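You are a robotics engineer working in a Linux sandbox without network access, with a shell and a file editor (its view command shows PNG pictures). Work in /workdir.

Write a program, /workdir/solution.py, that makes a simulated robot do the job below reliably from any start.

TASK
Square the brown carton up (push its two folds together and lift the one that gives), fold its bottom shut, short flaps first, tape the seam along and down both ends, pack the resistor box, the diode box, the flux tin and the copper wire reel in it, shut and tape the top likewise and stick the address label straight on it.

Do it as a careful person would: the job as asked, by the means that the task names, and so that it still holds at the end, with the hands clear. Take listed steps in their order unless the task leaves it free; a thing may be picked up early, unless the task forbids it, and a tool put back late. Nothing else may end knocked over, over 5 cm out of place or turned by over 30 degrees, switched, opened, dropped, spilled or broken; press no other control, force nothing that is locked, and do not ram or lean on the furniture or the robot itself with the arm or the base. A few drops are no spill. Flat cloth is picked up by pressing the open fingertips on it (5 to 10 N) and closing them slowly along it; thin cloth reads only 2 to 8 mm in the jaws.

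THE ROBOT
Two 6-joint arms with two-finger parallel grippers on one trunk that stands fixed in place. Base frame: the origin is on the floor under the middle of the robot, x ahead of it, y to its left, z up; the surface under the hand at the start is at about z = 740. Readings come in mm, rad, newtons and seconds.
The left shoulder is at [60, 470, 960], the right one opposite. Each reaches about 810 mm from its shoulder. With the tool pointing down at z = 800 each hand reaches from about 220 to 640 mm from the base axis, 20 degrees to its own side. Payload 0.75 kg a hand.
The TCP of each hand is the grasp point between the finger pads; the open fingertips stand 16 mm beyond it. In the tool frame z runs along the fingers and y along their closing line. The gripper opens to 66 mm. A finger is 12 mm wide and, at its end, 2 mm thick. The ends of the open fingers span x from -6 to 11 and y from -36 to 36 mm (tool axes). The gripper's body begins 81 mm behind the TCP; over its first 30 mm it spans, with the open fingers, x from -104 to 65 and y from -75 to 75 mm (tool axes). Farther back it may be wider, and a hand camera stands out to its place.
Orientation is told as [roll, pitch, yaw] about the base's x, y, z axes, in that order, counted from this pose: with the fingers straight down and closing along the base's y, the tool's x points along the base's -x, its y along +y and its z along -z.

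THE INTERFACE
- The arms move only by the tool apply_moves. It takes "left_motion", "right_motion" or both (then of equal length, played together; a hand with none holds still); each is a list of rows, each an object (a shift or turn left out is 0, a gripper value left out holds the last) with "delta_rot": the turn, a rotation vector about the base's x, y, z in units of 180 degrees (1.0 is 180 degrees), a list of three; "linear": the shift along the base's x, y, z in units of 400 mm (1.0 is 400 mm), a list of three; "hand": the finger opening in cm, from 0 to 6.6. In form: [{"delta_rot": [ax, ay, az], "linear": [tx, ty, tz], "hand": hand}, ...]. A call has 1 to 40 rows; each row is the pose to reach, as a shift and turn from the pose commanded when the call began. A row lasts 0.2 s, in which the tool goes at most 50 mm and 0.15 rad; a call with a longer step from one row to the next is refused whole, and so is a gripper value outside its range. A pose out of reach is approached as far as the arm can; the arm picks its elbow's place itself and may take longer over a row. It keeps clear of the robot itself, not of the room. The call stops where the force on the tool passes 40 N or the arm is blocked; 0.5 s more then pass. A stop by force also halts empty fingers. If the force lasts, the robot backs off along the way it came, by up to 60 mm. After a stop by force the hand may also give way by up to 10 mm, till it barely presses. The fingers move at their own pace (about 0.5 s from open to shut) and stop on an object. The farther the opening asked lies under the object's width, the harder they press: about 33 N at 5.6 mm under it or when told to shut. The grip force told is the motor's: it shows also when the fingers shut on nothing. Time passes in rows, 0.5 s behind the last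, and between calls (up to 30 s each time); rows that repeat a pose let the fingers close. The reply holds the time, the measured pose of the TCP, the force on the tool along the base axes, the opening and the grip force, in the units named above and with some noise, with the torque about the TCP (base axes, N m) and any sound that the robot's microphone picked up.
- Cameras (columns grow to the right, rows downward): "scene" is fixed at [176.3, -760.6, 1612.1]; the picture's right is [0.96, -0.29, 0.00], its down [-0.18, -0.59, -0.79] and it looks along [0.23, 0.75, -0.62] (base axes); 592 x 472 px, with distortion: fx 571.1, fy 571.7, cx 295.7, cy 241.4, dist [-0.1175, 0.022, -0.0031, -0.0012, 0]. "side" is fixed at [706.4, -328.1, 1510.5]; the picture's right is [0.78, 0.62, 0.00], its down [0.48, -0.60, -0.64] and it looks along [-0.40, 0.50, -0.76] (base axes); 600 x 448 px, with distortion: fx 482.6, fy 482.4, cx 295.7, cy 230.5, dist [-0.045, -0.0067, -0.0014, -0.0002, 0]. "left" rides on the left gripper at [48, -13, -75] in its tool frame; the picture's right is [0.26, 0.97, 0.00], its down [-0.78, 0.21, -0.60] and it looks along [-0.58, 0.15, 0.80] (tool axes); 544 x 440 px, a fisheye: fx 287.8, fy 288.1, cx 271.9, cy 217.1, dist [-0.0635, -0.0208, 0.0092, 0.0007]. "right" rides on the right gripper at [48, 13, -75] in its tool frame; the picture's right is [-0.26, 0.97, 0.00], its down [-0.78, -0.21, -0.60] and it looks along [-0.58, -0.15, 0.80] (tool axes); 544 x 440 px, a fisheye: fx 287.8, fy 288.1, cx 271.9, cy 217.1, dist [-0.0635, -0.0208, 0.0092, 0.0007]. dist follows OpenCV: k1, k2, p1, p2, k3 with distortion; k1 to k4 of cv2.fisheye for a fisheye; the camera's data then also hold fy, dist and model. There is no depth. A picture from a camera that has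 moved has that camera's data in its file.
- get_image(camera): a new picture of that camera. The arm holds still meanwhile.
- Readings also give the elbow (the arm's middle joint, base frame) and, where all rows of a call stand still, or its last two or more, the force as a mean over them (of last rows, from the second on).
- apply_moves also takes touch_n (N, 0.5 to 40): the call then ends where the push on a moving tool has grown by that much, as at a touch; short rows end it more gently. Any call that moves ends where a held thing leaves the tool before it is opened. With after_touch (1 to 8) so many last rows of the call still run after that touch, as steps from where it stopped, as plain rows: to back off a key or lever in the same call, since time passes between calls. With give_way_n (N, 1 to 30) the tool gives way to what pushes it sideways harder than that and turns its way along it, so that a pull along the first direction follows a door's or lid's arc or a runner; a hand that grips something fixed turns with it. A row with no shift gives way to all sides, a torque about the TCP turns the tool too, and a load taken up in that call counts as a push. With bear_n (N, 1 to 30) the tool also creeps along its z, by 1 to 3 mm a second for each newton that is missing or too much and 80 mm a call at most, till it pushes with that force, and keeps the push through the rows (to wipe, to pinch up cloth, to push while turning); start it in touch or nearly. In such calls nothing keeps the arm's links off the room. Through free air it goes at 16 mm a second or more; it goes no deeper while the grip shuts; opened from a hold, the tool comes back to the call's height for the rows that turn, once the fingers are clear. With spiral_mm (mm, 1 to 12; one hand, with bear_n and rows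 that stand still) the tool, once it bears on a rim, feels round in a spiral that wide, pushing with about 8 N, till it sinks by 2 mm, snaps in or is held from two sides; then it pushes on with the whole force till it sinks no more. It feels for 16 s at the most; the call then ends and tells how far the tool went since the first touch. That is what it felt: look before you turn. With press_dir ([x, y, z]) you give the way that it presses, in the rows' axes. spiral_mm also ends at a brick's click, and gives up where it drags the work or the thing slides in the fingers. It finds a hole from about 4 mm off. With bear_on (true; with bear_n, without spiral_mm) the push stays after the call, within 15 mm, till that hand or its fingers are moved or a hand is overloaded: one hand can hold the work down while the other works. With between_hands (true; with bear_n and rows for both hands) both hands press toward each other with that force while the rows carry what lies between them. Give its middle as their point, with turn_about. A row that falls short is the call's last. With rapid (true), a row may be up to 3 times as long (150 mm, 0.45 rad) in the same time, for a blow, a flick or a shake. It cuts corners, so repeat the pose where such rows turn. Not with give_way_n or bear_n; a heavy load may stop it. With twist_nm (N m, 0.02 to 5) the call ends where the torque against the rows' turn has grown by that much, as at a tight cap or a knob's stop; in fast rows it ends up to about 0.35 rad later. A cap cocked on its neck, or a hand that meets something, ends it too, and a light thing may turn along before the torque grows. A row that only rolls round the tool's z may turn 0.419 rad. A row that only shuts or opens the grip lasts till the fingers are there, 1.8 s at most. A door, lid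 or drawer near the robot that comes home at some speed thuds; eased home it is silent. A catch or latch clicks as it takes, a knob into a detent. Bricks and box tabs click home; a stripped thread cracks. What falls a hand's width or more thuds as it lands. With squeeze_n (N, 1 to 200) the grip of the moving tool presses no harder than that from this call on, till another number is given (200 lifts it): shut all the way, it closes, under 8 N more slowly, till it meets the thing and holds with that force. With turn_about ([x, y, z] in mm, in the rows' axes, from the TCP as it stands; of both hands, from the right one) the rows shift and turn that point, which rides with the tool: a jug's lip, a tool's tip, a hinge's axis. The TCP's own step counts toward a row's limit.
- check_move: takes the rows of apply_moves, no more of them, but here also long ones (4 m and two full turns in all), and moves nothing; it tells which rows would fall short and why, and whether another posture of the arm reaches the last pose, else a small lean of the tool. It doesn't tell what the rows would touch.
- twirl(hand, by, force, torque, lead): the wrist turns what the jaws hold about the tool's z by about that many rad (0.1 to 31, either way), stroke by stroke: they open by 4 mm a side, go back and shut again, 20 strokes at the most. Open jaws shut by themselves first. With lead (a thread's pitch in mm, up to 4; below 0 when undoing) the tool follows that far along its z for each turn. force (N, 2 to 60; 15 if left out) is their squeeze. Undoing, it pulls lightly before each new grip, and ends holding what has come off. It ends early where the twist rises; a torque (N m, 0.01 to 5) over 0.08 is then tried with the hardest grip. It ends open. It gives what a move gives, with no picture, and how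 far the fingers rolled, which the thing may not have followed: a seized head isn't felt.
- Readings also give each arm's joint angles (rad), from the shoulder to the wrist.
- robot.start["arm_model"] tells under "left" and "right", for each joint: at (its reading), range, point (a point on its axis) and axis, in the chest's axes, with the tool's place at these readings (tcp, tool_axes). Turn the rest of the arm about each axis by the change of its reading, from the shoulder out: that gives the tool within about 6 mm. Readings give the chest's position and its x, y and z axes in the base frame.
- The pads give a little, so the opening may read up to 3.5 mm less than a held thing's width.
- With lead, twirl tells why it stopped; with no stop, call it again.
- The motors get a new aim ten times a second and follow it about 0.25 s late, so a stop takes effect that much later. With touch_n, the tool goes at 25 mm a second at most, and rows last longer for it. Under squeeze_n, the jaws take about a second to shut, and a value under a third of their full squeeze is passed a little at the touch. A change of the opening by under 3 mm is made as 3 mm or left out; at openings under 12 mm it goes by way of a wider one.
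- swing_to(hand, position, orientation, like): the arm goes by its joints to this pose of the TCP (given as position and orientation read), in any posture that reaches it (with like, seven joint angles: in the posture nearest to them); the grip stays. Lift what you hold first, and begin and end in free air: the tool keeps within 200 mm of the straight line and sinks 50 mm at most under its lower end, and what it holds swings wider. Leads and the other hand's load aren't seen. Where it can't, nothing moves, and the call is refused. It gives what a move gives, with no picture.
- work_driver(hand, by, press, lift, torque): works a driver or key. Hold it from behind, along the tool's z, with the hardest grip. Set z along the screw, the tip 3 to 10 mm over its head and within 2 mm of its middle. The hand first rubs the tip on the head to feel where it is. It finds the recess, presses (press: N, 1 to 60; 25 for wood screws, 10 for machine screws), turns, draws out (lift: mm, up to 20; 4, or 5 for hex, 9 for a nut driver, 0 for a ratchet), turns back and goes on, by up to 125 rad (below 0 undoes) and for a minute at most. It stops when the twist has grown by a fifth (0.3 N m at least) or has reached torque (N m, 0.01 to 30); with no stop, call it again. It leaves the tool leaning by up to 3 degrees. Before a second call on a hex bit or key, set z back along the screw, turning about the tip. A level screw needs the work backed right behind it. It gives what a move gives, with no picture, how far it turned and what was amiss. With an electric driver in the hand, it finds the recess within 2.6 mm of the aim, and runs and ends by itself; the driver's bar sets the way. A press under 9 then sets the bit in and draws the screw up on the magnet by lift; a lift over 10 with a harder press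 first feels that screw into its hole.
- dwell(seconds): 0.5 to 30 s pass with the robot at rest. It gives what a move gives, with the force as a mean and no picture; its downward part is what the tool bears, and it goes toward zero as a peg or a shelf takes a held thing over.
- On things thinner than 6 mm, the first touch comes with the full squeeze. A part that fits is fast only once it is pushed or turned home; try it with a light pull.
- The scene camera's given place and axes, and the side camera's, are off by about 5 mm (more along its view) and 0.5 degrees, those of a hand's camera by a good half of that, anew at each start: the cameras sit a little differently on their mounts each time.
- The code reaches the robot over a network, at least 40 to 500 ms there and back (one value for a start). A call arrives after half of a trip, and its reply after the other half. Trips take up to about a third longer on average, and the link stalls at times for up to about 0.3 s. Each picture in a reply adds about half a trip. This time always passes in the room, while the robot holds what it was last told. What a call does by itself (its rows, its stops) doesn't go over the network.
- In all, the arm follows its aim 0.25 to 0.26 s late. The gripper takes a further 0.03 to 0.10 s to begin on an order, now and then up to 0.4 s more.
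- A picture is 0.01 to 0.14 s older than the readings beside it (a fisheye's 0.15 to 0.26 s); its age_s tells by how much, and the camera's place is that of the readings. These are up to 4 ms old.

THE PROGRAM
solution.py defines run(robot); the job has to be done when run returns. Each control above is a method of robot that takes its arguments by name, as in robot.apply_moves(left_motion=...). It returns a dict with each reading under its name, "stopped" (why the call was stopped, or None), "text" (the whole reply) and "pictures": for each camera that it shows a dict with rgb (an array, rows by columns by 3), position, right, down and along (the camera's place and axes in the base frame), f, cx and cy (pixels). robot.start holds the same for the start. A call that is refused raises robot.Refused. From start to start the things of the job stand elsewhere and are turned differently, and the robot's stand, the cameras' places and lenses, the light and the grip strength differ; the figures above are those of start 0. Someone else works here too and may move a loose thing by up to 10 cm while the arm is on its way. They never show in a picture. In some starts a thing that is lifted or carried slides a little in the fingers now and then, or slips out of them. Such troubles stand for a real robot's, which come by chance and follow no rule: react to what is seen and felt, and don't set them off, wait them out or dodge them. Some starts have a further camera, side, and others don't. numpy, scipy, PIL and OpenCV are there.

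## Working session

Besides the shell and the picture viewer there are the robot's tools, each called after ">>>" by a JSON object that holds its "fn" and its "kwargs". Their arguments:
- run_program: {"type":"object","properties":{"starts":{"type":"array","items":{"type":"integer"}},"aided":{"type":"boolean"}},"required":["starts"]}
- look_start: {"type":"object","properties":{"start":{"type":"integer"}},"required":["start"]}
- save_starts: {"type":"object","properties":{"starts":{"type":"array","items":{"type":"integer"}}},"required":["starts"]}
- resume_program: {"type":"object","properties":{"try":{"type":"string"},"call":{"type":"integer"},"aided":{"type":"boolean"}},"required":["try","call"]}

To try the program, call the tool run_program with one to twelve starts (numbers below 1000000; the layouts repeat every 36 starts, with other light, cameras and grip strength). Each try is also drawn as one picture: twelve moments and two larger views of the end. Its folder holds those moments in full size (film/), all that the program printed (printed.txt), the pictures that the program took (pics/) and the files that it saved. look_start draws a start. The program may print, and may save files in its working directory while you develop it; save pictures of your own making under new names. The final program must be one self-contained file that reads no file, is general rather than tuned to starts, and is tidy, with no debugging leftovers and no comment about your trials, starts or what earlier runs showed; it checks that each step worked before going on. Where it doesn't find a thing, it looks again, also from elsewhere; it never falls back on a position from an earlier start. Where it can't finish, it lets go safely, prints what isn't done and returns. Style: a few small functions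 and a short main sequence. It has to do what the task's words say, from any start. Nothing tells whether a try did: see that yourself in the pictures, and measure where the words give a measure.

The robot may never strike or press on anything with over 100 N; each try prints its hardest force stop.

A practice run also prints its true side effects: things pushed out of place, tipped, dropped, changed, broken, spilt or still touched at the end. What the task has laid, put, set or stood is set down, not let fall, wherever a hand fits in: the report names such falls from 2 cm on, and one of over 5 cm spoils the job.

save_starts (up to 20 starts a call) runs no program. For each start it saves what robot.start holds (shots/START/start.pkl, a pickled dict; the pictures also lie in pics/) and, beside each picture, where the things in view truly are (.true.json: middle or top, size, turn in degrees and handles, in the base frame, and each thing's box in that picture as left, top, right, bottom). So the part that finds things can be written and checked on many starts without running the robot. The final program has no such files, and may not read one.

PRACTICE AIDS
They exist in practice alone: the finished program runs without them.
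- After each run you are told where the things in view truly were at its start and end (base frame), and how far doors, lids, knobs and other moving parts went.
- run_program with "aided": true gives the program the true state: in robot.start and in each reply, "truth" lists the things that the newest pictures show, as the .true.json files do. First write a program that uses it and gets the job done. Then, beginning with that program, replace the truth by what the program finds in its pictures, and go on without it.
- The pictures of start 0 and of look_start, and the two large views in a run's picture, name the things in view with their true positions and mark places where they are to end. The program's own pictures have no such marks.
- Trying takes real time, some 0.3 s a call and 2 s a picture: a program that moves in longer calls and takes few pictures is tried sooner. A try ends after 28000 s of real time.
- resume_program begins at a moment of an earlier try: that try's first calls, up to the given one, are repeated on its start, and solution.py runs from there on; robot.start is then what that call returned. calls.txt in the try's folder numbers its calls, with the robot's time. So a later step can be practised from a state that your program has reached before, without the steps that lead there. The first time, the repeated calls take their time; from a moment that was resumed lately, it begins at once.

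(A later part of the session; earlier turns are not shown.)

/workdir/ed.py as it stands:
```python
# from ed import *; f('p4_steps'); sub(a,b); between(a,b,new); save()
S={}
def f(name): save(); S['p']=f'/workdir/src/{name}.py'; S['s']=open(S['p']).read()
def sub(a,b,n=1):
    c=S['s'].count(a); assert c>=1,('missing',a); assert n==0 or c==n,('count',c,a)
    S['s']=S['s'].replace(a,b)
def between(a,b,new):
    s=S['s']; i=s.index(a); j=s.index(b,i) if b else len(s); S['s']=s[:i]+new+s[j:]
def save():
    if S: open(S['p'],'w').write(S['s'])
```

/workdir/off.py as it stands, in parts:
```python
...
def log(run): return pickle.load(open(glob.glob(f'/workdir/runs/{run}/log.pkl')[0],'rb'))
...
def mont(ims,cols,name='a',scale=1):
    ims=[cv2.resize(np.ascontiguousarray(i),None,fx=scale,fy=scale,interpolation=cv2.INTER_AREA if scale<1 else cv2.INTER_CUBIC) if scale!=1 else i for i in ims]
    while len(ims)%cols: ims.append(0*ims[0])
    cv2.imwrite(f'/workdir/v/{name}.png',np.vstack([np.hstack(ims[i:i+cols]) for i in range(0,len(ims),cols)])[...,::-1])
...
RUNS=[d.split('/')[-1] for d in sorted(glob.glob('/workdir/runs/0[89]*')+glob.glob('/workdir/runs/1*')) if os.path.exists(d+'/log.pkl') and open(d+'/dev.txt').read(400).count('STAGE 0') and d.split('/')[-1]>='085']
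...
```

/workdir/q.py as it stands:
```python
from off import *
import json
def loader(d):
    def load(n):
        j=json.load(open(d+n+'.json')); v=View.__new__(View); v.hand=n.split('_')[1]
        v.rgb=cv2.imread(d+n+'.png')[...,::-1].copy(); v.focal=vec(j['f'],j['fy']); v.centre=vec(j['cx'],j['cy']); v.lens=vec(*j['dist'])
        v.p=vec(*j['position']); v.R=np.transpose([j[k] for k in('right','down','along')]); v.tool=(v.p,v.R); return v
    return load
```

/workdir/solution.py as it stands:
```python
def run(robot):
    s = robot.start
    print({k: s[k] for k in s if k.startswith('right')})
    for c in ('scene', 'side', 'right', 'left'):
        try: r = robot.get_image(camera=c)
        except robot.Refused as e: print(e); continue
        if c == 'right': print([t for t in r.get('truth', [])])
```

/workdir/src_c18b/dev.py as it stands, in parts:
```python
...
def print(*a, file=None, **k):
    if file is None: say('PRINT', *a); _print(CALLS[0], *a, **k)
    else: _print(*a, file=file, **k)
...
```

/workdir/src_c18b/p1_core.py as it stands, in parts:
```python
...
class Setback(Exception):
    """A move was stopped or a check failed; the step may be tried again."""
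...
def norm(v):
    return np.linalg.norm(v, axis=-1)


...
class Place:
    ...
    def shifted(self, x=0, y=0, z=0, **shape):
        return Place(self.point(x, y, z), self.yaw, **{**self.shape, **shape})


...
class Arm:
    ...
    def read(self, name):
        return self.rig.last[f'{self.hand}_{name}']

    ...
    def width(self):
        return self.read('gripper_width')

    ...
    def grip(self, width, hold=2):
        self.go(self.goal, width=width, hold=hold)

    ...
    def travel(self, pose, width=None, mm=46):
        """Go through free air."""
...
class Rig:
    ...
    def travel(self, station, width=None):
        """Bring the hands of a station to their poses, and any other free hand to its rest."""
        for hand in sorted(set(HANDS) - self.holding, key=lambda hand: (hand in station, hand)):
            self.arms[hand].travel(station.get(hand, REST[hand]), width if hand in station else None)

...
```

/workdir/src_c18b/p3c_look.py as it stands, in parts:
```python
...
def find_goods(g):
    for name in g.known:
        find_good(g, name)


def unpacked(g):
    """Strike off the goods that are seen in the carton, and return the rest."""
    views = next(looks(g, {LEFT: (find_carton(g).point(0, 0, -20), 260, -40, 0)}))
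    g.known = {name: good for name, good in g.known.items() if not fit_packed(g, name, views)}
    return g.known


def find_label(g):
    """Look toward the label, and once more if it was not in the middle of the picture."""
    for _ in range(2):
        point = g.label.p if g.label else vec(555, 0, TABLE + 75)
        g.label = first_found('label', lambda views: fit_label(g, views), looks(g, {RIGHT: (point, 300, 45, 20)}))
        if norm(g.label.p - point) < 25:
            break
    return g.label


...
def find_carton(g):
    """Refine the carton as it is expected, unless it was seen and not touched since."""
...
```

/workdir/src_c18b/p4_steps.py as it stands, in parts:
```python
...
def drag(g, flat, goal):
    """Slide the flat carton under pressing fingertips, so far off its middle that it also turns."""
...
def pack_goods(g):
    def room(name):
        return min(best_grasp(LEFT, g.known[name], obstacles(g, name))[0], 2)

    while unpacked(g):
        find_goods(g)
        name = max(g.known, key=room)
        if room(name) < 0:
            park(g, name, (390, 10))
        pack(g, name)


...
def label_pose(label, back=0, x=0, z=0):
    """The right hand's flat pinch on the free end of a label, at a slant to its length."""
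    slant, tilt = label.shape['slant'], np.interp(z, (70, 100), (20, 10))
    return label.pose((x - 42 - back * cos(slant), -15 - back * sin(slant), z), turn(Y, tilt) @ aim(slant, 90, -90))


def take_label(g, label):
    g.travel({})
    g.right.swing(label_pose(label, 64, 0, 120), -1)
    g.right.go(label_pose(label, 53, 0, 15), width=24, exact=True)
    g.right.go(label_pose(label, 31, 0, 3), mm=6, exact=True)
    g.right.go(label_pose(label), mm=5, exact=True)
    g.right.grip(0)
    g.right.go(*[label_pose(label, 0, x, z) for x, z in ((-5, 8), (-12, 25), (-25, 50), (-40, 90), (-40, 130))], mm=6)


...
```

View /workdir/v/a.png

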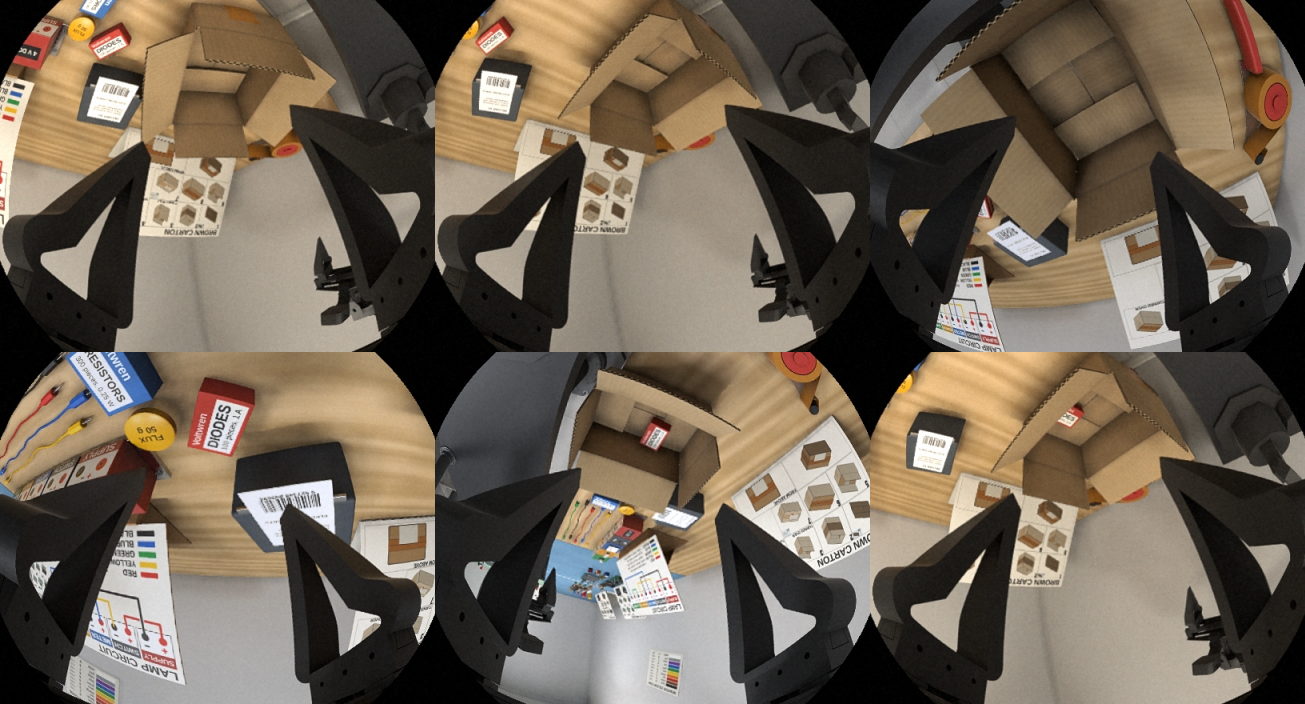

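```bash
cd /workdir; cp final_v2.py solution.py; ls runs/122_start4000/film | head -20; cat > endv.py <<'E'
import sys
from q import *
ims=[]
for d in sorted(glob.glob(f'runs/{sys.argv[1]}_start*')):
    f=sorted(glob.glob(d+'/pics/*_left.png'),key=lambda f:int(f.split('/')[-1].split('_')[0]))[-1]
    a=cv2.imread(f)[...,::-1][:330,60:480]
    b=cv2.imread(sorted(glob.glob(d+'/film/*.png'))[-1])[...,::-1][150:315,130:260]
    im=np.hstack([cv2.resize(a,(255,200),interpolation=cv2.INTER_AREA),cv2.resize(b,(158,200))]); cv2.putText(im,d[-4:],(2,14),0,.5,(0,255,0),1); ims.append(im)
mont(ims,3)
E
python3 endv.py 122
```

```text
00_0s.png
01_37s.png
02_94s.png
03_151s.png
04_253s.png
05_355s.png
06_552s.png
07_765s.png
08_947s.png
09_1110s.png
10_1366s.png
11_1544s.png
```

View /workdir/v/a.png

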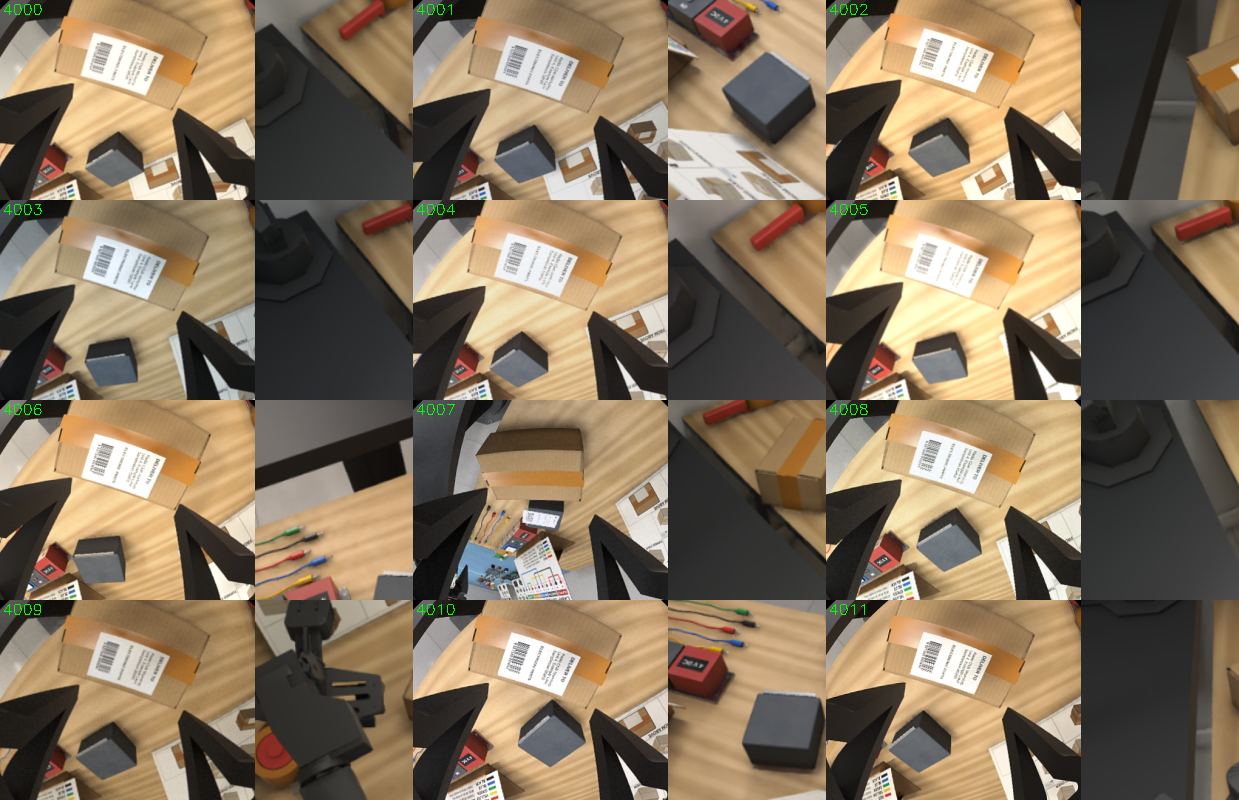

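```bash
cd /workdir; sed -n 1333,1355p solution.py; sed -n 1428,1440p solution.py; python3 - <<'E'
from off import *
print(RUNS[-1], len(RUNS))
L=log(RUNS[-1]); print([ (k, type(v).__name__) for k,v in L[25].items()])
print(set(e.get('kind',e.get('name')) for e in L))
E
grep -n -A14 "STAGE 14" runs/121_start*/dev.txt | head -30 | cut -c1-220
```

```text
# ---------------------------------------------------------------- squaring up

def drag(g, flat, goal):
    """Slide the flat carton under pressing fingertips, so far off its middle that it also turns."""
    def turn_left(y):
        lever, way = flat.R @ (0, y, 0), goal.point(0, y, 0) - flat.point(0, y, 0)
        return abs(goal.yaw - flat.yaw - np.cross(lever, way)[2] / 500)

    y = min(range(-140, 141, 10), key=turn_left)
    slide(g.left, flat.pose((0, y, 3), aim(0, 0)), goal.pose((0, y, 3), aim(0, 0)), 10)
    g.carton = goal.shifted(**flat.shape)


def lay_ready(g):
    for _ in range(5):
        flat, goal = find_carton(g), flat_spot(g).shifted(y=-3)
        x, y, _ = goal.local(flat.p)
        if abs(x) < 14 and abs(y) < 7 and abs(flat.yaw) < 5:
            return flat
        drag(g, flat, goal)
    raise Setback('the flat carton does not slide into place')



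@step('square the carton up', tries=5)
def square_up(g):
    if find_carton(g).shape['shear'] > 72:
        return
    flat = lay_ready(g)
    floors = cage_folds(g, flat.shifted(z=TABLE - flat.p[2]))
    g.carton = flat.shifted(3, -50, 73, shear=83)
    pop(g, floors)
    overfold(g, floors[RIGHT])
    require(find_carton(g).shape['shear'] > 72, 'it has sprung back')


121_start3018 142
[('kind', 'str'), ('args', 'tuple'), ('views', 'list'), ('prior', 'dict'), ('true', 'tuple'), ('T', 'dict'), ('got', 'tuple'), ('where', 'str'), ('call', 'int')]
{'label', 'carton', 'good', 'cal', 'grip', 'gun', 'tape', 'packed', 'stuck'}
runs/121_start2019/dev.txt:709:876 STAGE 14 stick_label(g) t1652
runs/121_start2019/dev.txt-710-877    . stick_label/find_label t1655 r 517,-87,996 e0,-1,-2 F-7,-6,-2 w66  
runs/121_start2019/dev.txt-711-879 stick_label/find_label label TRUE 584,-27,815 y6  GOT 581,-23,815 y6  q94 0.2s
runs/121_start2019/dev.txt-712-880    . stick_label/take_label t1659 l 331,429,1077 e-1,1,3 F5,0,2 w66  
runs/121_start2019/dev.txt-713-881    . stick_label/take_label t1662 r 291,-300,1028 e-1,0,2 F2,2,2 w66  
runs/121_start2019/dev.txt-714-882    . stick_label/take_label t1665 r 482,-69,943 e0,2,-8 F-2,-4,2 w66  
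runs/121_start2019/dev.txt-715-883    . stick_label/take_label t1666 r 493,-63,833 e-1,0,-3 F-4,-3,2 w24  
runs/121_start2019/dev.txt-716-884    . stick_label/take_label t1667 r 492,-61,829 e0,-2,0 F-2,-2,1 w24  
runs/121_start2019/dev.txt-717-885    . stick_label/take_label t1668 r 491,-64,827 e1,1,3 F3,5,-4 w24  
runs/121_start2019/dev.txt-718-886    . stick_label/take_label t1669 r 493,-64,831 e-1,2,-1 F0,-2,-3 w24  
runs/121_start2019/dev.txt-719-887    . stick_label/take_label t1671 r 513,-55,820 e0,1,-2 F-4,-4,3 w24  
runs/121_start2019/dev.txt-720-888    . stick_label/take_label t1672 r 512,-54,818 e0,0,0 F-3,-3,3 w24  
runs/121_start2019/dev.txt-721-889    . stick_label/take_label t1674 r 541,-42,815 e0,0,0 F-5,-5,2 w24  
runs/121_start2019/dev.txt-722-890    . stick_label/take_label t1675 r 545,-40,827 e-4,-2,-11 F-11,-10,12 w0  
runs/121_start2019/dev.txt-723-891    . stick_label/take_label t1681 r 501,-47,941 e1,1,3 F2,3,-3 w0  
--
runs/121_start3007/dev.txt:693:836 STAGE 14 stick_label(g) t1716
runs/121_start3007/dev.txt-694-837    . stick_label/find_label t1720 r 527,-113,995 e0,-1,-1 F-8,-6,-3 w66  
runs/121_start3007/dev.txt-695-839 stick_label/find_label label TRUE 589,-52,815 y19  GOT 593,-49,815 y19  q102 0.1s
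runs/121_start3007/dev.txt-696-840    . stick_label/take_label t1725 l 330,431,1077 e0,-1,3 F4,0,3 w66  
runs/121_start3007/dev.txt-697-841    . stick_label/take_label t1728 r 290,-301,1026 e0,1,4 F2,2,2 w66  
runs/121_start3007/dev.txt-698-842    . stick_label/take_label t1731 r 496,-98,943 e0,2,-8 F-2,-4,3 w66  
runs/121_start3007/dev.txt-699-843    . stick_label/take_label t1733 r 509,-93,833 e-2,0,-3 F-4,-4,1 w24  
runs/121_start3007/dev.txt-700-844    . stick_label/take_label t1734 r 509,-93,830 e-1,0,0 F-3,-4,2 w24  
runs/121_start3007/dev.txt-701-845    . stick_label/take_label t1735 r 527,-85,818 e1,-1,0 F-4,-4,3 w24  
runs/121_start3007/dev.txt-702-846    . stick_label/take_label t1736 r 528,-85,817 e0,-1,1 F-2,-2,3 w24  
runs/121_start3007/dev.txt-703-847    . stick_label/take_label t1739 r 558,-77,813 e0,0,2 F-5,-5,2 w24  
runs/121_start3007/dev.txt-704-848    . stick_label/take_label t1740 r 559,-78,815 e-1,1,0 F-1,0,-2 w24  
runs/121_start3007/dev.txt-705-849    . stick_label/take_label t1741 r 561,-76,826 e-3,-1,-11 F-1,1,-1 w0  
runs/121_start3007/dev.txt-706-850    . stick_label/take_label t1747 r 520,-91,942 e0,1,3 F4,4,-3 w0  
```

```bash
cd /workdir; python3 - <<'E'
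import glob,re,numpy as np
W={}
seen={}
for f in sorted(glob.glob('runs/1*/dev.txt')):
    t=open(f).read()
    m=re.findall(r'label TRUE (-?\d+),(-?\d+),\d+ y(-?\d+)',t)
    s=int(f.split('start')[1].split('/')[0])
    if len(m)>1 and 'STAGE 0' in t[:400] and 'STAGE 14' in t:
        a,b=np.array(m[0],int),np.array(m[-1],int)
        d=np.linalg.norm((b-a)[:2]); seen.setdefault(s%36,[]).append(round(d))
        if d>4: print(f.split('/')[1],s%36,a,b)
    for w in re.findall(r'take_label t\d+ r [^\n]* w(\d+)',t):
        W[w]=W.get(w,0)+1
print(W); print(len(seen), sorted(seen))
E
```

```text
{'66': 120, '24': 327, '0': 115, '1': 5, '2': 4, '65': 4, '25': 4}
30 [0, 1, 2, 3, 8, 11, 12, 13, 14, 15, 16, 17, 18, 19, 20, 21, 22, 23, 24, 25, 26, 27, 28, 29, 30, 31, 32, 33, 34, 35]
```

```bash
cd /workdir; cp -r src src_c19a; python3 - <<'E'
from ed import *
f('p4_steps')
sub("""            return flat
        drag(g, flat, goal)
""","""            return flat
        beside_feeder = x > 70 and y > 0
        drag(g, flat, goal.shifted(y=min(y, 40)) if beside_feeder else goal)
""")
sub("""    for _ in range(5):
        flat, goal = find_carton(g)""","""    for _ in range(6):
        flat, goal = find_carton(g)""")
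sub("""    while unpacked(g):
        find_goods(g)""","""    find_label(g)
    while unpacked(g):
        find_goods(g)""")
sub("""def take_label(g, label):
    g.travel({})""","""def pinch_label(g, label):
    \"\"\"Shut the fingers on the label, nearer to its end if they have caught the feeder's edge too.\"\"\"
    for x in (0, -5, -10):
        g.right.go(label_pose(label, 0, x), mm=5, exact=True)
        g.right.grip(0)
        if g.right.width() < 3.5:
            return label.shifted(x)
        g.right.grip(24)
    raise Setback('the fingers shut on the feeder')


def take_label(g, label):
    g.travel({})""")
sub("""    g.right.go(label_pose(label), mm=5, exact=True)
    g.right.grip(0)
    g.right.go(*[label_pose(label, 0, x, z) for""","""    label = pinch_label(g, label)
    g.right.go(*[label_pose(label, 0, x, z) for""")
save()
E
grep -h "take_label" runs/1*/dev.txt | grep -E " w[12] " | cut -c1-120 | head; python3 - <<'E'
import glob,re
for f in sorted(glob.glob('runs/12[01]*/dev.txt')):
    t=open(f).read()
    m=re.findall(r'lay_ready/find_carton carton TRUE (\S+ y-?\d+)',t)
    print(f.split('/')[1][-4:],m[:4],end=' | ')
E
```

```text
778    . stick_label/take_label t1654 r 513,-65,818 e-2,-1,-3 F-11,-9,13 w1  
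801    . stick_label/take_label t1799 r 578,-78,818 e-1,0,-3 F-11,-8,10 w2  
798    . stick_label/take_label t1629 r 501,-36,818 e-1,-1,-3 F-12,-12,12 w1  
860    . stick_label/take_label t1899 r 505,-41,819 e-3,-1,-4 F-12,-13,12 w1  
807    . stick_label/take_label t1612 r 501,-45,816 e-1,-2,-1 F-14,-13,12 w1  
863    . stick_label/take_label t1850 r 465,-60,817 e0,-1,-2 F-13,-13,13 w2  
785    . stick_label/take_label t1545 r 502,-37,818 e-3,0,-3 F-15,-14,14 w1  
861    . stick_label/take_label t1983 r 510,-77,819 e-2,-1,-4 F-18,-13,13 w2  
764    . stick_label/take_label t1703 r 524,-53,816 e-2,-1,-1 F-15,-11,13 w2  
3000 [] | 2019 ['367,279,746 y-1'] | 3007 ['365,256,746 y-1'] | 3009 ['366,260,746 y-4'] | 3010 ['371,267,746 y-2'] | 3011 ['366,272,746 y-2'] | 3012 ['366,282,746 y13', '381,279,746 y3'] | 3013 ['384,270,746 y-7', '367,269,746 y-1'] | 3014 ['368,279,746 y-1'] | 3015 ['370,259,746 y-1'] | 3016 ['365,262,746 y1'] | 3017 ['362,286,746 y-1'] | 3018 ['369,273,746 y-1'] | 
```

```bash
cd /workdir; cat src/x7.py | head -20; cat > src/x8.py <<'E'
_fl = find_label
def find_label(g):
    return _fl(g).shifted(15)
E
python3 mk.py resume='121_start3007:14,121_start2019:14' x=x8
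```

```text
def expt(g):
    for a in g.arms.values(): a.q = a.joints()
    for a in g.arms.values(): a.anchor()
    g.gun = home = g.gun_home; g.grip = None
    g.carton = Place((384, 184, g.carton.p[2]), 35, **dict(g.carton.shape, left=90, right=90)); g.holding.clear(); g.left.lever = TIP
    arm = g.left
    return_gun(g)
    for trial in TRIALS:
        step('take')(take_gun)(g); arm.go((vec(440, 400, 1190), aim(-45, 32)), mm=20)
        arm.go((vec(*trial[:3]), aim(*trial[3:])), mm=20)
        arm.grip(OPEN); arm.weight, g.grip = 0, None; g.gun = home
        arm.shift(-20, -10, 40)
        say('DROPPED', trial)
        return_gun(g)
    raise Unfinished('end')
TRIALS = [(540, 560, 1110, -5, 45), (530, 520, 1130, -10, 42), (500, 480, 1150, -25, 38), (550, 580, 1090, 0, 46), (480, 450, 1160, -35, 35), (520, 500, 1100, -15, 42)]
STAGES[7] = 'expt(g)'
resume 121_start3007 call 836
resume 121_start2019 call 876
```

>>> {"fn": "resume_program", "kwargs": {"try": "121_start3007", "call": 836, "aided": true}}

```text
start 3007: the program ran to its end; ended at 1803 s after 48 calls; force stops 0; side effects: none; picture: runs/124_start3007/film.png
truly, at the start (base frame, mm): resistor box middle [322.0, 28.0, 755.0], turned -10.0 degrees; brown carton inside top [393.0, 340.0, 818.0], turned -87.0 degrees; diode box middle [447.0, 18.0, 754.0], turned -138.0 degrees; flux tin middle [478.0, -73.0, 753.0], turned -55.0 degrees; copper wire reel middle [348.0, -57.0, 756.0], turned 129.0 degrees; address label middle [589.0, -52.0, 815.0], turned -71.0 degrees; brown carton left bottom flap middle [351.0, 374.0, 748.0], turned to 0.0 degrees (shut 90.0, open 0.0); brown carton front bottom flap middle [349.0, 338.0, 742.0], turned to 0.0 degrees (shut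 90.0, open 0.0); brown carton left wall middle [436.0, 378.0, 748.0], turned to 2.0 degrees (shut 90.0, open 0.0); red tape gun middle [428.0, 538.0, 769.0], turned -1.0 degrees; brown carton left top flap middle [521.0, 381.0, 748.0], turned to 0.0 degrees (shut 90.0, open 0.0); brown carton front top flap middle [526.0, 346.0, 742.0], turned to 0.0 degrees (shut 90.0, open 0.0); brown carton back bottom flap middle [356.0, 189.0, 751.0], turned to 0.0 degrees (shut 90.0, open 0.0); brown carton right bottom flap middle [361.0, 154.0, 744.0], turned to -0.0 degrees (shut 90.0, open 0.0); black banana plug middle [329.0, -191.0, 746.0], turned 90.0 degrees; brown carton back wall middle [444.0, 193.0, 751.0], turned to 178.0 degrees (shut 90.0, open 0.0)
truly, at the end (base frame, mm): brown carton middle [426.0, 121.0, 792.0], turned -147.0 degrees; resistor box middle [376.0, 141.0, 761.0], turned -56.0 degrees; brown carton inside top [384.0, 185.0, 748.0], turned -147.0 degrees; diode box middle [426.0, 164.0, 760.0], turned -57.0 degrees; flux tin middle [318.0, 190.0, 760.0], turned 84.0 degrees; copper wire reel middle [372.0, 228.0, 762.0], turned -120.0 degrees; address label middle [394.0, 152.0, 845.0], turned -59.0 degrees; green banana plug middle [298.0, -224.0, 746.0], turned 90.0 degrees; red banana plug middle [360.0, -226.0, 746.0], turned 90.0 degrees; black banana plug middle [329.0, -191.0, 746.0], turned 90.0 degrees; brown carton back top flap middle [357.0, 214.0, 843.0], turned to 90.2 degrees (shut 90.0, open 0.0); blue banana plug middle [391.0, -188.0, 746.0], turned 90.0 degrees; yellow banana plug middle [422.0, -222.0, 746.0], turned 90.0 degrees; brown carton left top flap middle [444.0, 223.0, 835.0], turned to 95.8 degrees (shut 90.0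, open 0.0); brown carton back wall middle [336.0, 246.0, 792.0], turned to 92.6 degrees (shut 90.0, open 0.0); red tape gun middle [435.0, 538.0, 769.0], turned -1.0 degrees
truly, parts that move: brown carton left bottom flap turns from 90 (shut) to 0 (open) degrees: 0 at the start, 0 to 166.8 on the way, 89.7 at the end; brown carton front bottom flap turns from 90 (shut) to 0 (open) degrees: 0 at the start, -1.5 to 90.6 on the way, 90 at the end; brown carton left wall turns from 90 (shut) to 0 (open) degrees: 2 at the start, 2 to 135 on the way, 87.4 at the end; brown carton left top flap turns from 90 (shut) to 0 (open) degrees: 0 at the start, -9 to 165.3 on the way, 95.8 at the end; brown carton front top flap turns from 90 (shut) to 0 (open) degrees: 0 at the start, -98.7 to 90.5 on the way, 90.5 at the end; brown carton back bottom flap turns from 90 (shut) to 0 (open) degrees: 0 at the start, -7.7 to 90.7 on the way, 90 at the end; brown carton right bottom flap turns from 90 (shut) to 0 (open) degrees: -0 at the start, -0 to 170.2 on the way, 89.7 at the end; brown carton back wall turns from 90 (shut) to 0 (open) degrees: 178 at the start, 45 to 178 on the way, 92.6 at the end
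884 DONE t1802
```

```bash
cd /workdir; grep -E "label" runs/124_start3007/dev.txt | cut -c1-140 | head -30
```

```text
836 STAGE 14 stick_label(g) t1717
837    . stick_label/find_carton t1719 l 335,369,1060 e0,0,5 F6,0,3 w66  
838    . stick_label/find_carton t1721 r 285,14,1020 e-1,1,-1 F-3,-6,-2 w66  
842 stick_label/find_carton carton TRUE 381,186,792 y33 lstanding s92 c1 n97 f95 r90 l90 t0 GOT 384,187,792 y34 lstanding s93 c1 n97 f96 r90
843    . stick_label/find_label t1727 r 529,-113,994 e-1,-1,1 F-8,-6,-2 w66  
845 stick_label/find_label label TRUE 589,-52,815 y19  GOT 593,-49,815 y20  q109 0.1s
846    . stick_label/take_label t1731 l 329,431,1077 e0,-1,3 F0,0,-3 w66  
847    . stick_label/take_label t1735 r 291,-298,1026 e-1,-2,4 F4,2,2 w66  
848    . stick_label/take_label t1738 r 511,-93,943 e0,2,-8 F-2,-5,2 w66  
849    . stick_label/take_label t1739 r 521,-88,834 e1,-1,-4 F-4,-4,1 w24  
850    . stick_label/take_label t1740 r 521,-88,827 e0,0,3 F-4,-3,3 w24  
851    . stick_label/take_label t1741 r 522,-89,826 e0,1,4 F3,4,-6 w24  
852    . stick_label/take_label t1742 r 522,-89,831 e-1,1,-1 F0,-1,-3 w24  
853    . stick_label/take_label t1744 r 542,-82,821 e0,0,-3 F-3,-4,2 w24  
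854    . stick_label/take_label t1745 r 543,-81,818 e0,0,0 F-3,-4,2 w24  
855    . stick_label/take_label/pinch_label t1747 r 573,-72,816 e0,-1,-1 F-5,-5,3 w24  
856    . stick_label/take_label/pinch_label t1749 r 573,-72,816 e-1,-1,-1 F-9,-6,4 w6  
857    . stick_label/take_label/pinch_label t1750 r 574,-71,817 e-2,-2,-2 F-2,-2,2 w24  
858    . stick_label/take_label/pinch_label t1751 r 568,-75,811 e-1,1,3 F5,4,-3 w24  
859    . stick_label/take_label/pinch_label t1752 r 568,-75,816 e0,1,-1 F5,4,-4 w24  
860    . stick_label/take_label/pinch_label t1754 r 568,-75,817 e0,1,-2 F6,5,0 w5  
861    . stick_label/take_label/pinch_label t1755 r 568,-74,820 e-1,0,-5 F4,5,-4 w24  
862    . stick_label/take_label/pinch_label t1756 r 563,-77,815 e0,1,0 F4,4,-4 w24  
863    . stick_label/take_label/pinch_label t1758 r 564,-75,824 e-1,-1,-9 F3,4,-3 w0  
864    . stick_label/take_label t1763 r 525,-89,944 e0,-1,1 F4,4,-3 w0  
865    . stick_label/lay_label t1766 r 385,133,920 e-1,-1,-4 F-3,-7,1 w0  
866    . stick_label/lay_label t1768 r 385,131,914 e0,0,2 F1,2,1 w0  
867    . stick_label/lay_label t1769 r 385,131,915 e0,0,2 F1,1,2 w0  
868    . stick_label/lay_label t1773 r 375,124,854 e0,1,1 F1,1,2 w0  
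869    . stick_label/lay_label t1776 l 419,178,946 e3,-4,1 F-4,4,-2 w40  
```

```bash
cd /workdir; python3 mk.py final; diff final_v2.py solution.py; cp solution.py final_v3.py; awk 'length>120' solution.py | wc -l
```

```text
1347c1347
<     for _ in range(5):
---
>     for _ in range(6):
1352c1352,1353
<         drag(g, flat, goal)
---
>         beside_feeder = x > 70 and y > 0
>         drag(g, flat, goal.shifted(y=min(y, 40)) if beside_feeder else goal)
1764a1766
>     find_label(g)
2002a2005,2015
> def pinch_label(g, label):
>     """Shut the fingers on the label, nearer to its end if they have caught the feeder's edge too."""
>     for x in (0, -5, -10):
>         g.right.go(label_pose(label, 0, x), mm=5, exact=True)
>         g.right.grip(0)
>         if g.right.width() < 3.5:
>             return label.shifted(x)
>         g.right.grip(24)
>     raise Setback('the fingers shut on the feeder')
> 
> 
2008,2009c2021
<     g.right.go(label_pose(label), mm=5, exact=True)
<     g.right.grip(0)
---
>     label = pinch_label(g, label)
0
```

>>> {"fn": "run_program", "kwargs": {"starts": [4043,4044,4045,4046,4047,4048,4049,4050,4051,4052,4053,4054], "aided": false}}

```text
start 4043: the program ran to its end; ended at 1967 s after 840 calls; force stops 0; side effects: none; picture: runs/125_start4043/film.png
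truly, at the start (base frame, mm): resistor box middle [330.0, 131.0, 755.0], turned -6.0 degrees; brown carton inside top [471.0, 393.0, 818.0], turned -90.0 degrees; diode box middle [440.0, 62.0, 754.0], turned 129.0 degrees; flux tin middle [408.0, -56.0, 753.0], turned -114.0 degrees; copper wire reel middle [310.0, -6.0, 756.0], turned -13.0 degrees; address label middle [550.0, 47.0, 815.0], turned -80.0 degrees; brown carton left bottom flap middle [430.0, 428.0, 748.0], turned to 0.0 degrees (shut 90.0, open 0.0); brown carton front bottom flap middle [426.0, 392.0, 742.0], turned to 0.0 degrees (shut 90.0, open 0.0); brown carton back bottom flap middle [427.0, 243.0, 751.0], turned to 0.0 degrees (shut 90.0, open 0.0); wiring chart middle [687.0, -340.0, 894.0], turned -90.0 degrees; brown carton left wall middle [515.0, 428.0, 748.0], turned to 2.0 degrees (shut 90.0, open 0.0); brown carton back wall middle [516.0, 243.0, 751.0], turned to 178.0 degrees (shut 90.0, open 0.0); red tape gun middle [433.0, 597.0, 769.0], turned 1.0 degrees; brown carton left top flap middle [600.0, 429.0, 748.0], turned to 0.0 degrees (shut 90.0, open 0.0); brown carton front top flap middle [604.0, 394.0, 742.0], turned to 0.0 degrees (shut 90.0, open 0.0); red banana plug middle [360.0, -177.0, 746.0], turned 90.0 degrees
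truly, at the end (base frame, mm): brown carton middle [415.0, 124.0, 792.0], turned -146.0 degrees; resistor box middle [366.0, 144.0, 761.0], turned -55.0 degrees; brown carton inside top [373.0, 188.0, 748.0], turned -146.0 degrees; diode box middle [418.0, 168.0, 760.0], turned 126.0 degrees; flux tin middle [316.0, 202.0, 760.0], turned 93.0 degrees; copper wire reel middle [358.0, 234.0, 762.0], turned 100.0 degrees; address label middle [386.0, 158.0, 845.0], turned -55.0 degrees; green banana plug middle [298.0, -175.0, 746.0], turned 90.0 degrees; red banana plug middle [360.0, -177.0, 746.0], turned 90.0 degrees; brown carton back top flap middle [346.0, 216.0, 843.0], turned to 90.1 degrees (shut 90.0, open 0.0); black banana plug middle [329.0, -142.0, 746.0], turned 90.0 degrees; brown carton left top flap middle [432.0, 226.0, 834.0], turned to 97.0 degrees (shut 90.0, open 0.0); yellow banana plug middle [422.0, -173.0, 746.0], turned 90.0 degrees; blue banana plug middle [391.0, -139.0, 746.0], turned 90.0 degrees; brown carton back wall middle [325.0, 248.0, 792.0], turned to 92.6 degrees (shut 90.0, open 0.0); brown carton left wall middle [463.0, 248.0, 792.0], turned to 87.4 degrees (shut 90.0, open 0.0)
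truly, parts that move: brown carton left bottom flap turns from 90 (shut) to 0 (open) degrees: 0 at the start, 0 to 163.3 on the way, 89.7 at the end; brown carton front bottom flap turns from 90 (shut) to 0 (open) degrees: 0 at the start, -1.5 to 90.4 on the way, 90 at the end; brown carton back bottom flap turns from 90 (shut) to 0 (open) degrees: 0 at the start, -7.5 to 90.5 on the way, 90 at the end; brown carton left wall turns from 90 (shut) to 0 (open) degrees: 2 at the start, 2 to 135 on the way, 87.4 at the end; brown carton back wall turns from 90 (shut) to 0 (open) degrees: 178 at the start, 45 to 178 on the way, 92.6 at the end; brown carton left top flap turns from 90 (shut) to 0 (open) degrees: 0 at the start, -5.7 to 163.2 on the way, 97 at the end; brown carton front top flap turns from 90 (shut) to 0 (open) degrees: 0 at the start, -93.3 to 90.5 on the way, 90.5 at the end; brown carton right wall turns from 90 (shut) to 0 (open) degrees: 2 at the start, 2 to 135 on the way, 87.4 at the end

start 4044: the program ran to its end; ended at 1919 s after 893 calls; force stops 0; side effects: none; picture: runs/125_start4044/film.png
truly, at the start (base frame, mm): resistor box middle [322.0, 54.0, 755.0], turned -87.0 degrees; brown carton inside top [395.0, 395.0, 818.0], turned -90.0 degrees; diode box middle [410.0, 62.0, 754.0], turned -94.0 degrees; flux tin middle [455.0, -38.0, 753.0], turned -156.0 degrees; copper wire reel middle [320.0, -46.0, 756.0], turned -90.0 degrees; address label middle [545.0, 25.0, 815.0], turned -90.0 degrees; brown carton left bottom flap middle [355.0, 430.0, 748.0], turned to 0.0 degrees (shut 90.0, open 0.0); brown carton front bottom flap middle [351.0, 395.0, 742.0], turned to 0.0 degrees (shut 90.0, open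 0.0); brown carton left wall middle [440.0, 430.0, 748.0], turned to 2.0 degrees (shut 90.0, open 0.0); red tape gun middle [444.0, 600.0, 769.0], turned 0.0 degrees; brown carton left top flap middle [525.0, 430.0, 748.0], turned to 0.0 degrees (shut 90.0, open 0.0); brown carton front top flap middle [529.0, 395.0, 742.0], turned to 0.0 degrees (shut 90.0, open 0.0); brown carton back bottom flap middle [351.0, 245.0, 751.0], turned to 0.0 degrees (shut 90.0, open 0.0); black banana plug middle [329.0, -142.0, 746.0], turned 90.0 degrees; brown carton back wall middle [440.0, 245.0, 751.0], turned to 178.0 degrees (shut 90.0, open 0.0); blue banana plug middle [391.0, -139.0, 746.0], turned 90.0 degrees
truly, at the end (base frame, mm): brown carton middle [432.0, 117.0, 792.0], turned -147.0 degrees; resistor box middle [381.0, 136.0, 761.0], turned -56.0 degrees; diode box middle [432.0, 165.0, 760.0], turned -54.0 degrees; flux tin middle [329.0, 193.0, 760.0], turned -32.0 degrees; address label middle [407.0, 154.0, 845.0], turned -56.0 degrees; green banana plug middle [298.0, -175.0, 746.0], turned 90.0 degrees; red banana plug middle [360.0, -177.0, 746.0], turned 90.0 degrees; brown carton back top flap middle [363.0, 210.0, 843.0], turned to 90.1 degrees (shut 90.0, open 0.0); black banana plug middle [329.0, -142.0, 746.0], turned 90.0 degrees; yellow banana plug middle [422.0, -173.0, 746.0], turned 90.0 degrees; blue banana plug middle [391.0, -139.0, 746.0], turned 90.0 degrees; brown carton left top flap middle [450.0, 219.0, 835.0], turned to 95.9 degrees (shut 90.0, open 0.0); brown carton back wall middle [342.0, 242.0, 792.0], turned to 92.6 degrees (shut 90.0, open 0.0); red tape gun middle [418.0, 591.0, 769.0], turned 0.0 degrees; brown carton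 front top flap middle [411.0, 149.0, 843.0], turned to 90.5 degrees (shut 90.0, open 0.0); brown carton left wall middle [480.0, 241.0, 792.0], turned to 87.4 degrees (shut 90.0, open 0.0)
truly, parts that move: brown carton left bottom flap turns from 90 (shut) to 0 (open) degrees: 0 at the start, 0 to 161.1 on the way, 89.7 at the end; brown carton front bottom flap turns from 90 (shut) to 0 (open) degrees: 0 at the start, -3.5 to 90.5 on the way, 90 at the end; brown carton left wall turns from 90 (shut) to 0 (open) degrees: 2 at the start, 2 to 135 on the way, 87.4 at the end; brown carton left top flap turns from 90 (shut) to 0 (open) degrees: 0 at the start, -5.3 to 164 on the way, 95.9 at the end; brown carton front top flap turns from 90 (shut) to 0 (open) degrees: 0 at the start, -90.6 to 90.5 on the way, 90.5 at the end; brown carton back bottom flap turns from 90 (shut) to 0 (open) degrees: 0 at the start, -7.3 to 90.6 on the way, 90 at the end; brown carton back wall turns from 90 (shut) to 0 (open) degrees: 178 at the start, 45 to 178 on the way, 92.6 at the end; brown carton right bottom flap turns from 90 (shut) to 0 (open) degrees: -0 at the start, -0 to 166.3 on the way, 89.7 at the end

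start 4045: the program ran to its end; ended at 1635 s after 803 calls; force stops 0; side effects: none; picture: runs/125_start4045/film.png
truly, at the start (base frame, mm): resistor box middle [296.0, 14.0, 755.0], turned 74.0 degrees; brown carton inside top [395.0, 345.0, 818.0], turned -90.0 degrees; diode box middle [450.0, 29.0, 754.0], turned 63.0 degrees; flux tin middle [406.0, -80.0, 753.0], turned -90.0 degrees; copper wire reel middle [320.0, -96.0, 756.0], turned -90.0 degrees; address label middle [545.0, -25.0, 815.0], turned -90.0 degrees; brown carton left bottom flap middle [355.0, 380.0, 748.0], turned to 0.0 degrees (shut 90.0, open 0.0); brown carton front bottom flap middle [351.0, 345.0, 742.0], turned to 0.0 degrees (shut 90.0, open 0.0); blue banana plug middle [391.0, -188.0, 746.0], turned 90.0 degrees; black banana plug middle [329.0, -191.0, 746.0], turned 90.0 degrees; brown carton left wall middle [440.0, 380.0, 748.0], turned to 2.0 degrees (shut 90.0, open 0.0); label feeder middle [571.0, -25.0, 777.0], turned -90.0 degrees; red banana plug middle [360.0, -226.0, 746.0], turned 90.0 degrees; brown carton right bottom flap middle [355.0, 160.0, 744.0], turned to -0.0 degrees (shut 90.0, open 0.0); green banana plug middle [298.0, -224.0, 746.0], turned 90.0 degrees; yellow banana plug middle [422.0, -222.0, 746.0], turned 90.0 degrees
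truly, at the end (base frame, mm): brown carton middle [422.0, 125.0, 792.0], turned -146.0 degrees; resistor box middle [370.0, 143.0, 761.0], turned -55.0 degrees; brown carton inside top [379.0, 188.0, 748.0], turned -146.0 degrees; diode box middle [419.0, 169.0, 760.0], turned 126.0 degrees; flux tin middle [326.0, 202.0, 760.0], turned 118.0 degrees; copper wire reel middle [367.0, 235.0, 762.0], turned 138.0 degrees; address label middle [396.0, 162.0, 845.0], turned -56.0 degrees; green banana plug middle [298.0, -224.0, 746.0], turned 90.0 degrees; red banana plug middle [360.0, -226.0, 746.0], turned 90.0 degrees; black banana plug middle [329.0, -191.0, 746.0], turned 90.0 degrees; brown carton back top flap middle [352.0, 217.0, 843.0], turned to 90.1 degrees (shut 90.0, open 0.0); blue banana plug middle [391.0, -188.0, 746.0], turned 90.0 degrees; yellow banana plug middle [422.0, -222.0, 746.0], turned 90.0 degrees; brown carton left top flap middle [438.0, 227.0, 836.0], turned to 95.0 degrees (shut 90.0, open 0.0); brown carton back wall middle [331.0, 248.0, 792.0], turned to 92.5 degrees (shut 90.0, open 0.0); red tape gun middle [438.0, 548.0, 769.0], turned 0.0 degrees
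truly, parts that move: brown carton left bottom flap turns from 90 (shut) to 0 (open) degrees: 0 at the start, 0 to 164.1 on the way, 89.7 at the end; brown carton front bottom flap turns from 90 (shut) to 0 (open) degrees: 0 at the start, -1.5 to 90.5 on the way, 90 at the end; brown carton left wall turns from 90 (shut) to 0 (open) degrees: 2 at the start, 2 to 135 on the way, 87.5 at the end; brown carton right bottom flap turns from 90 (shut) to 0 (open) degrees: -0 at the start, -0 to 172 on the way, 89.7 at the end; brown carton right wall turns from 90 (shut) to 0 (open) degrees: 2 at the start, 2 to 135 on the way, 87.5 at the end; brown carton back bottom flap turns from 90 (shut) to 0 (open) degrees: 0 at the start, -6.1 to 90.5 on the way, 90 at the end; brown carton back wall turns from 90 (shut) to 0 (open) degrees: 178 at the start, 45 to 178 on the way, 92.5 at the end; brown carton back top flap turns from 90 (shut) to 0 (open) degrees: 0 at the start, -95.6 to 90.5 on the way, 90.1 at the end

start 4046: the program ran to its end; ended at 1637 s after 839 calls; force stops 0; side effects: none; picture: runs/125_start4046/film.png
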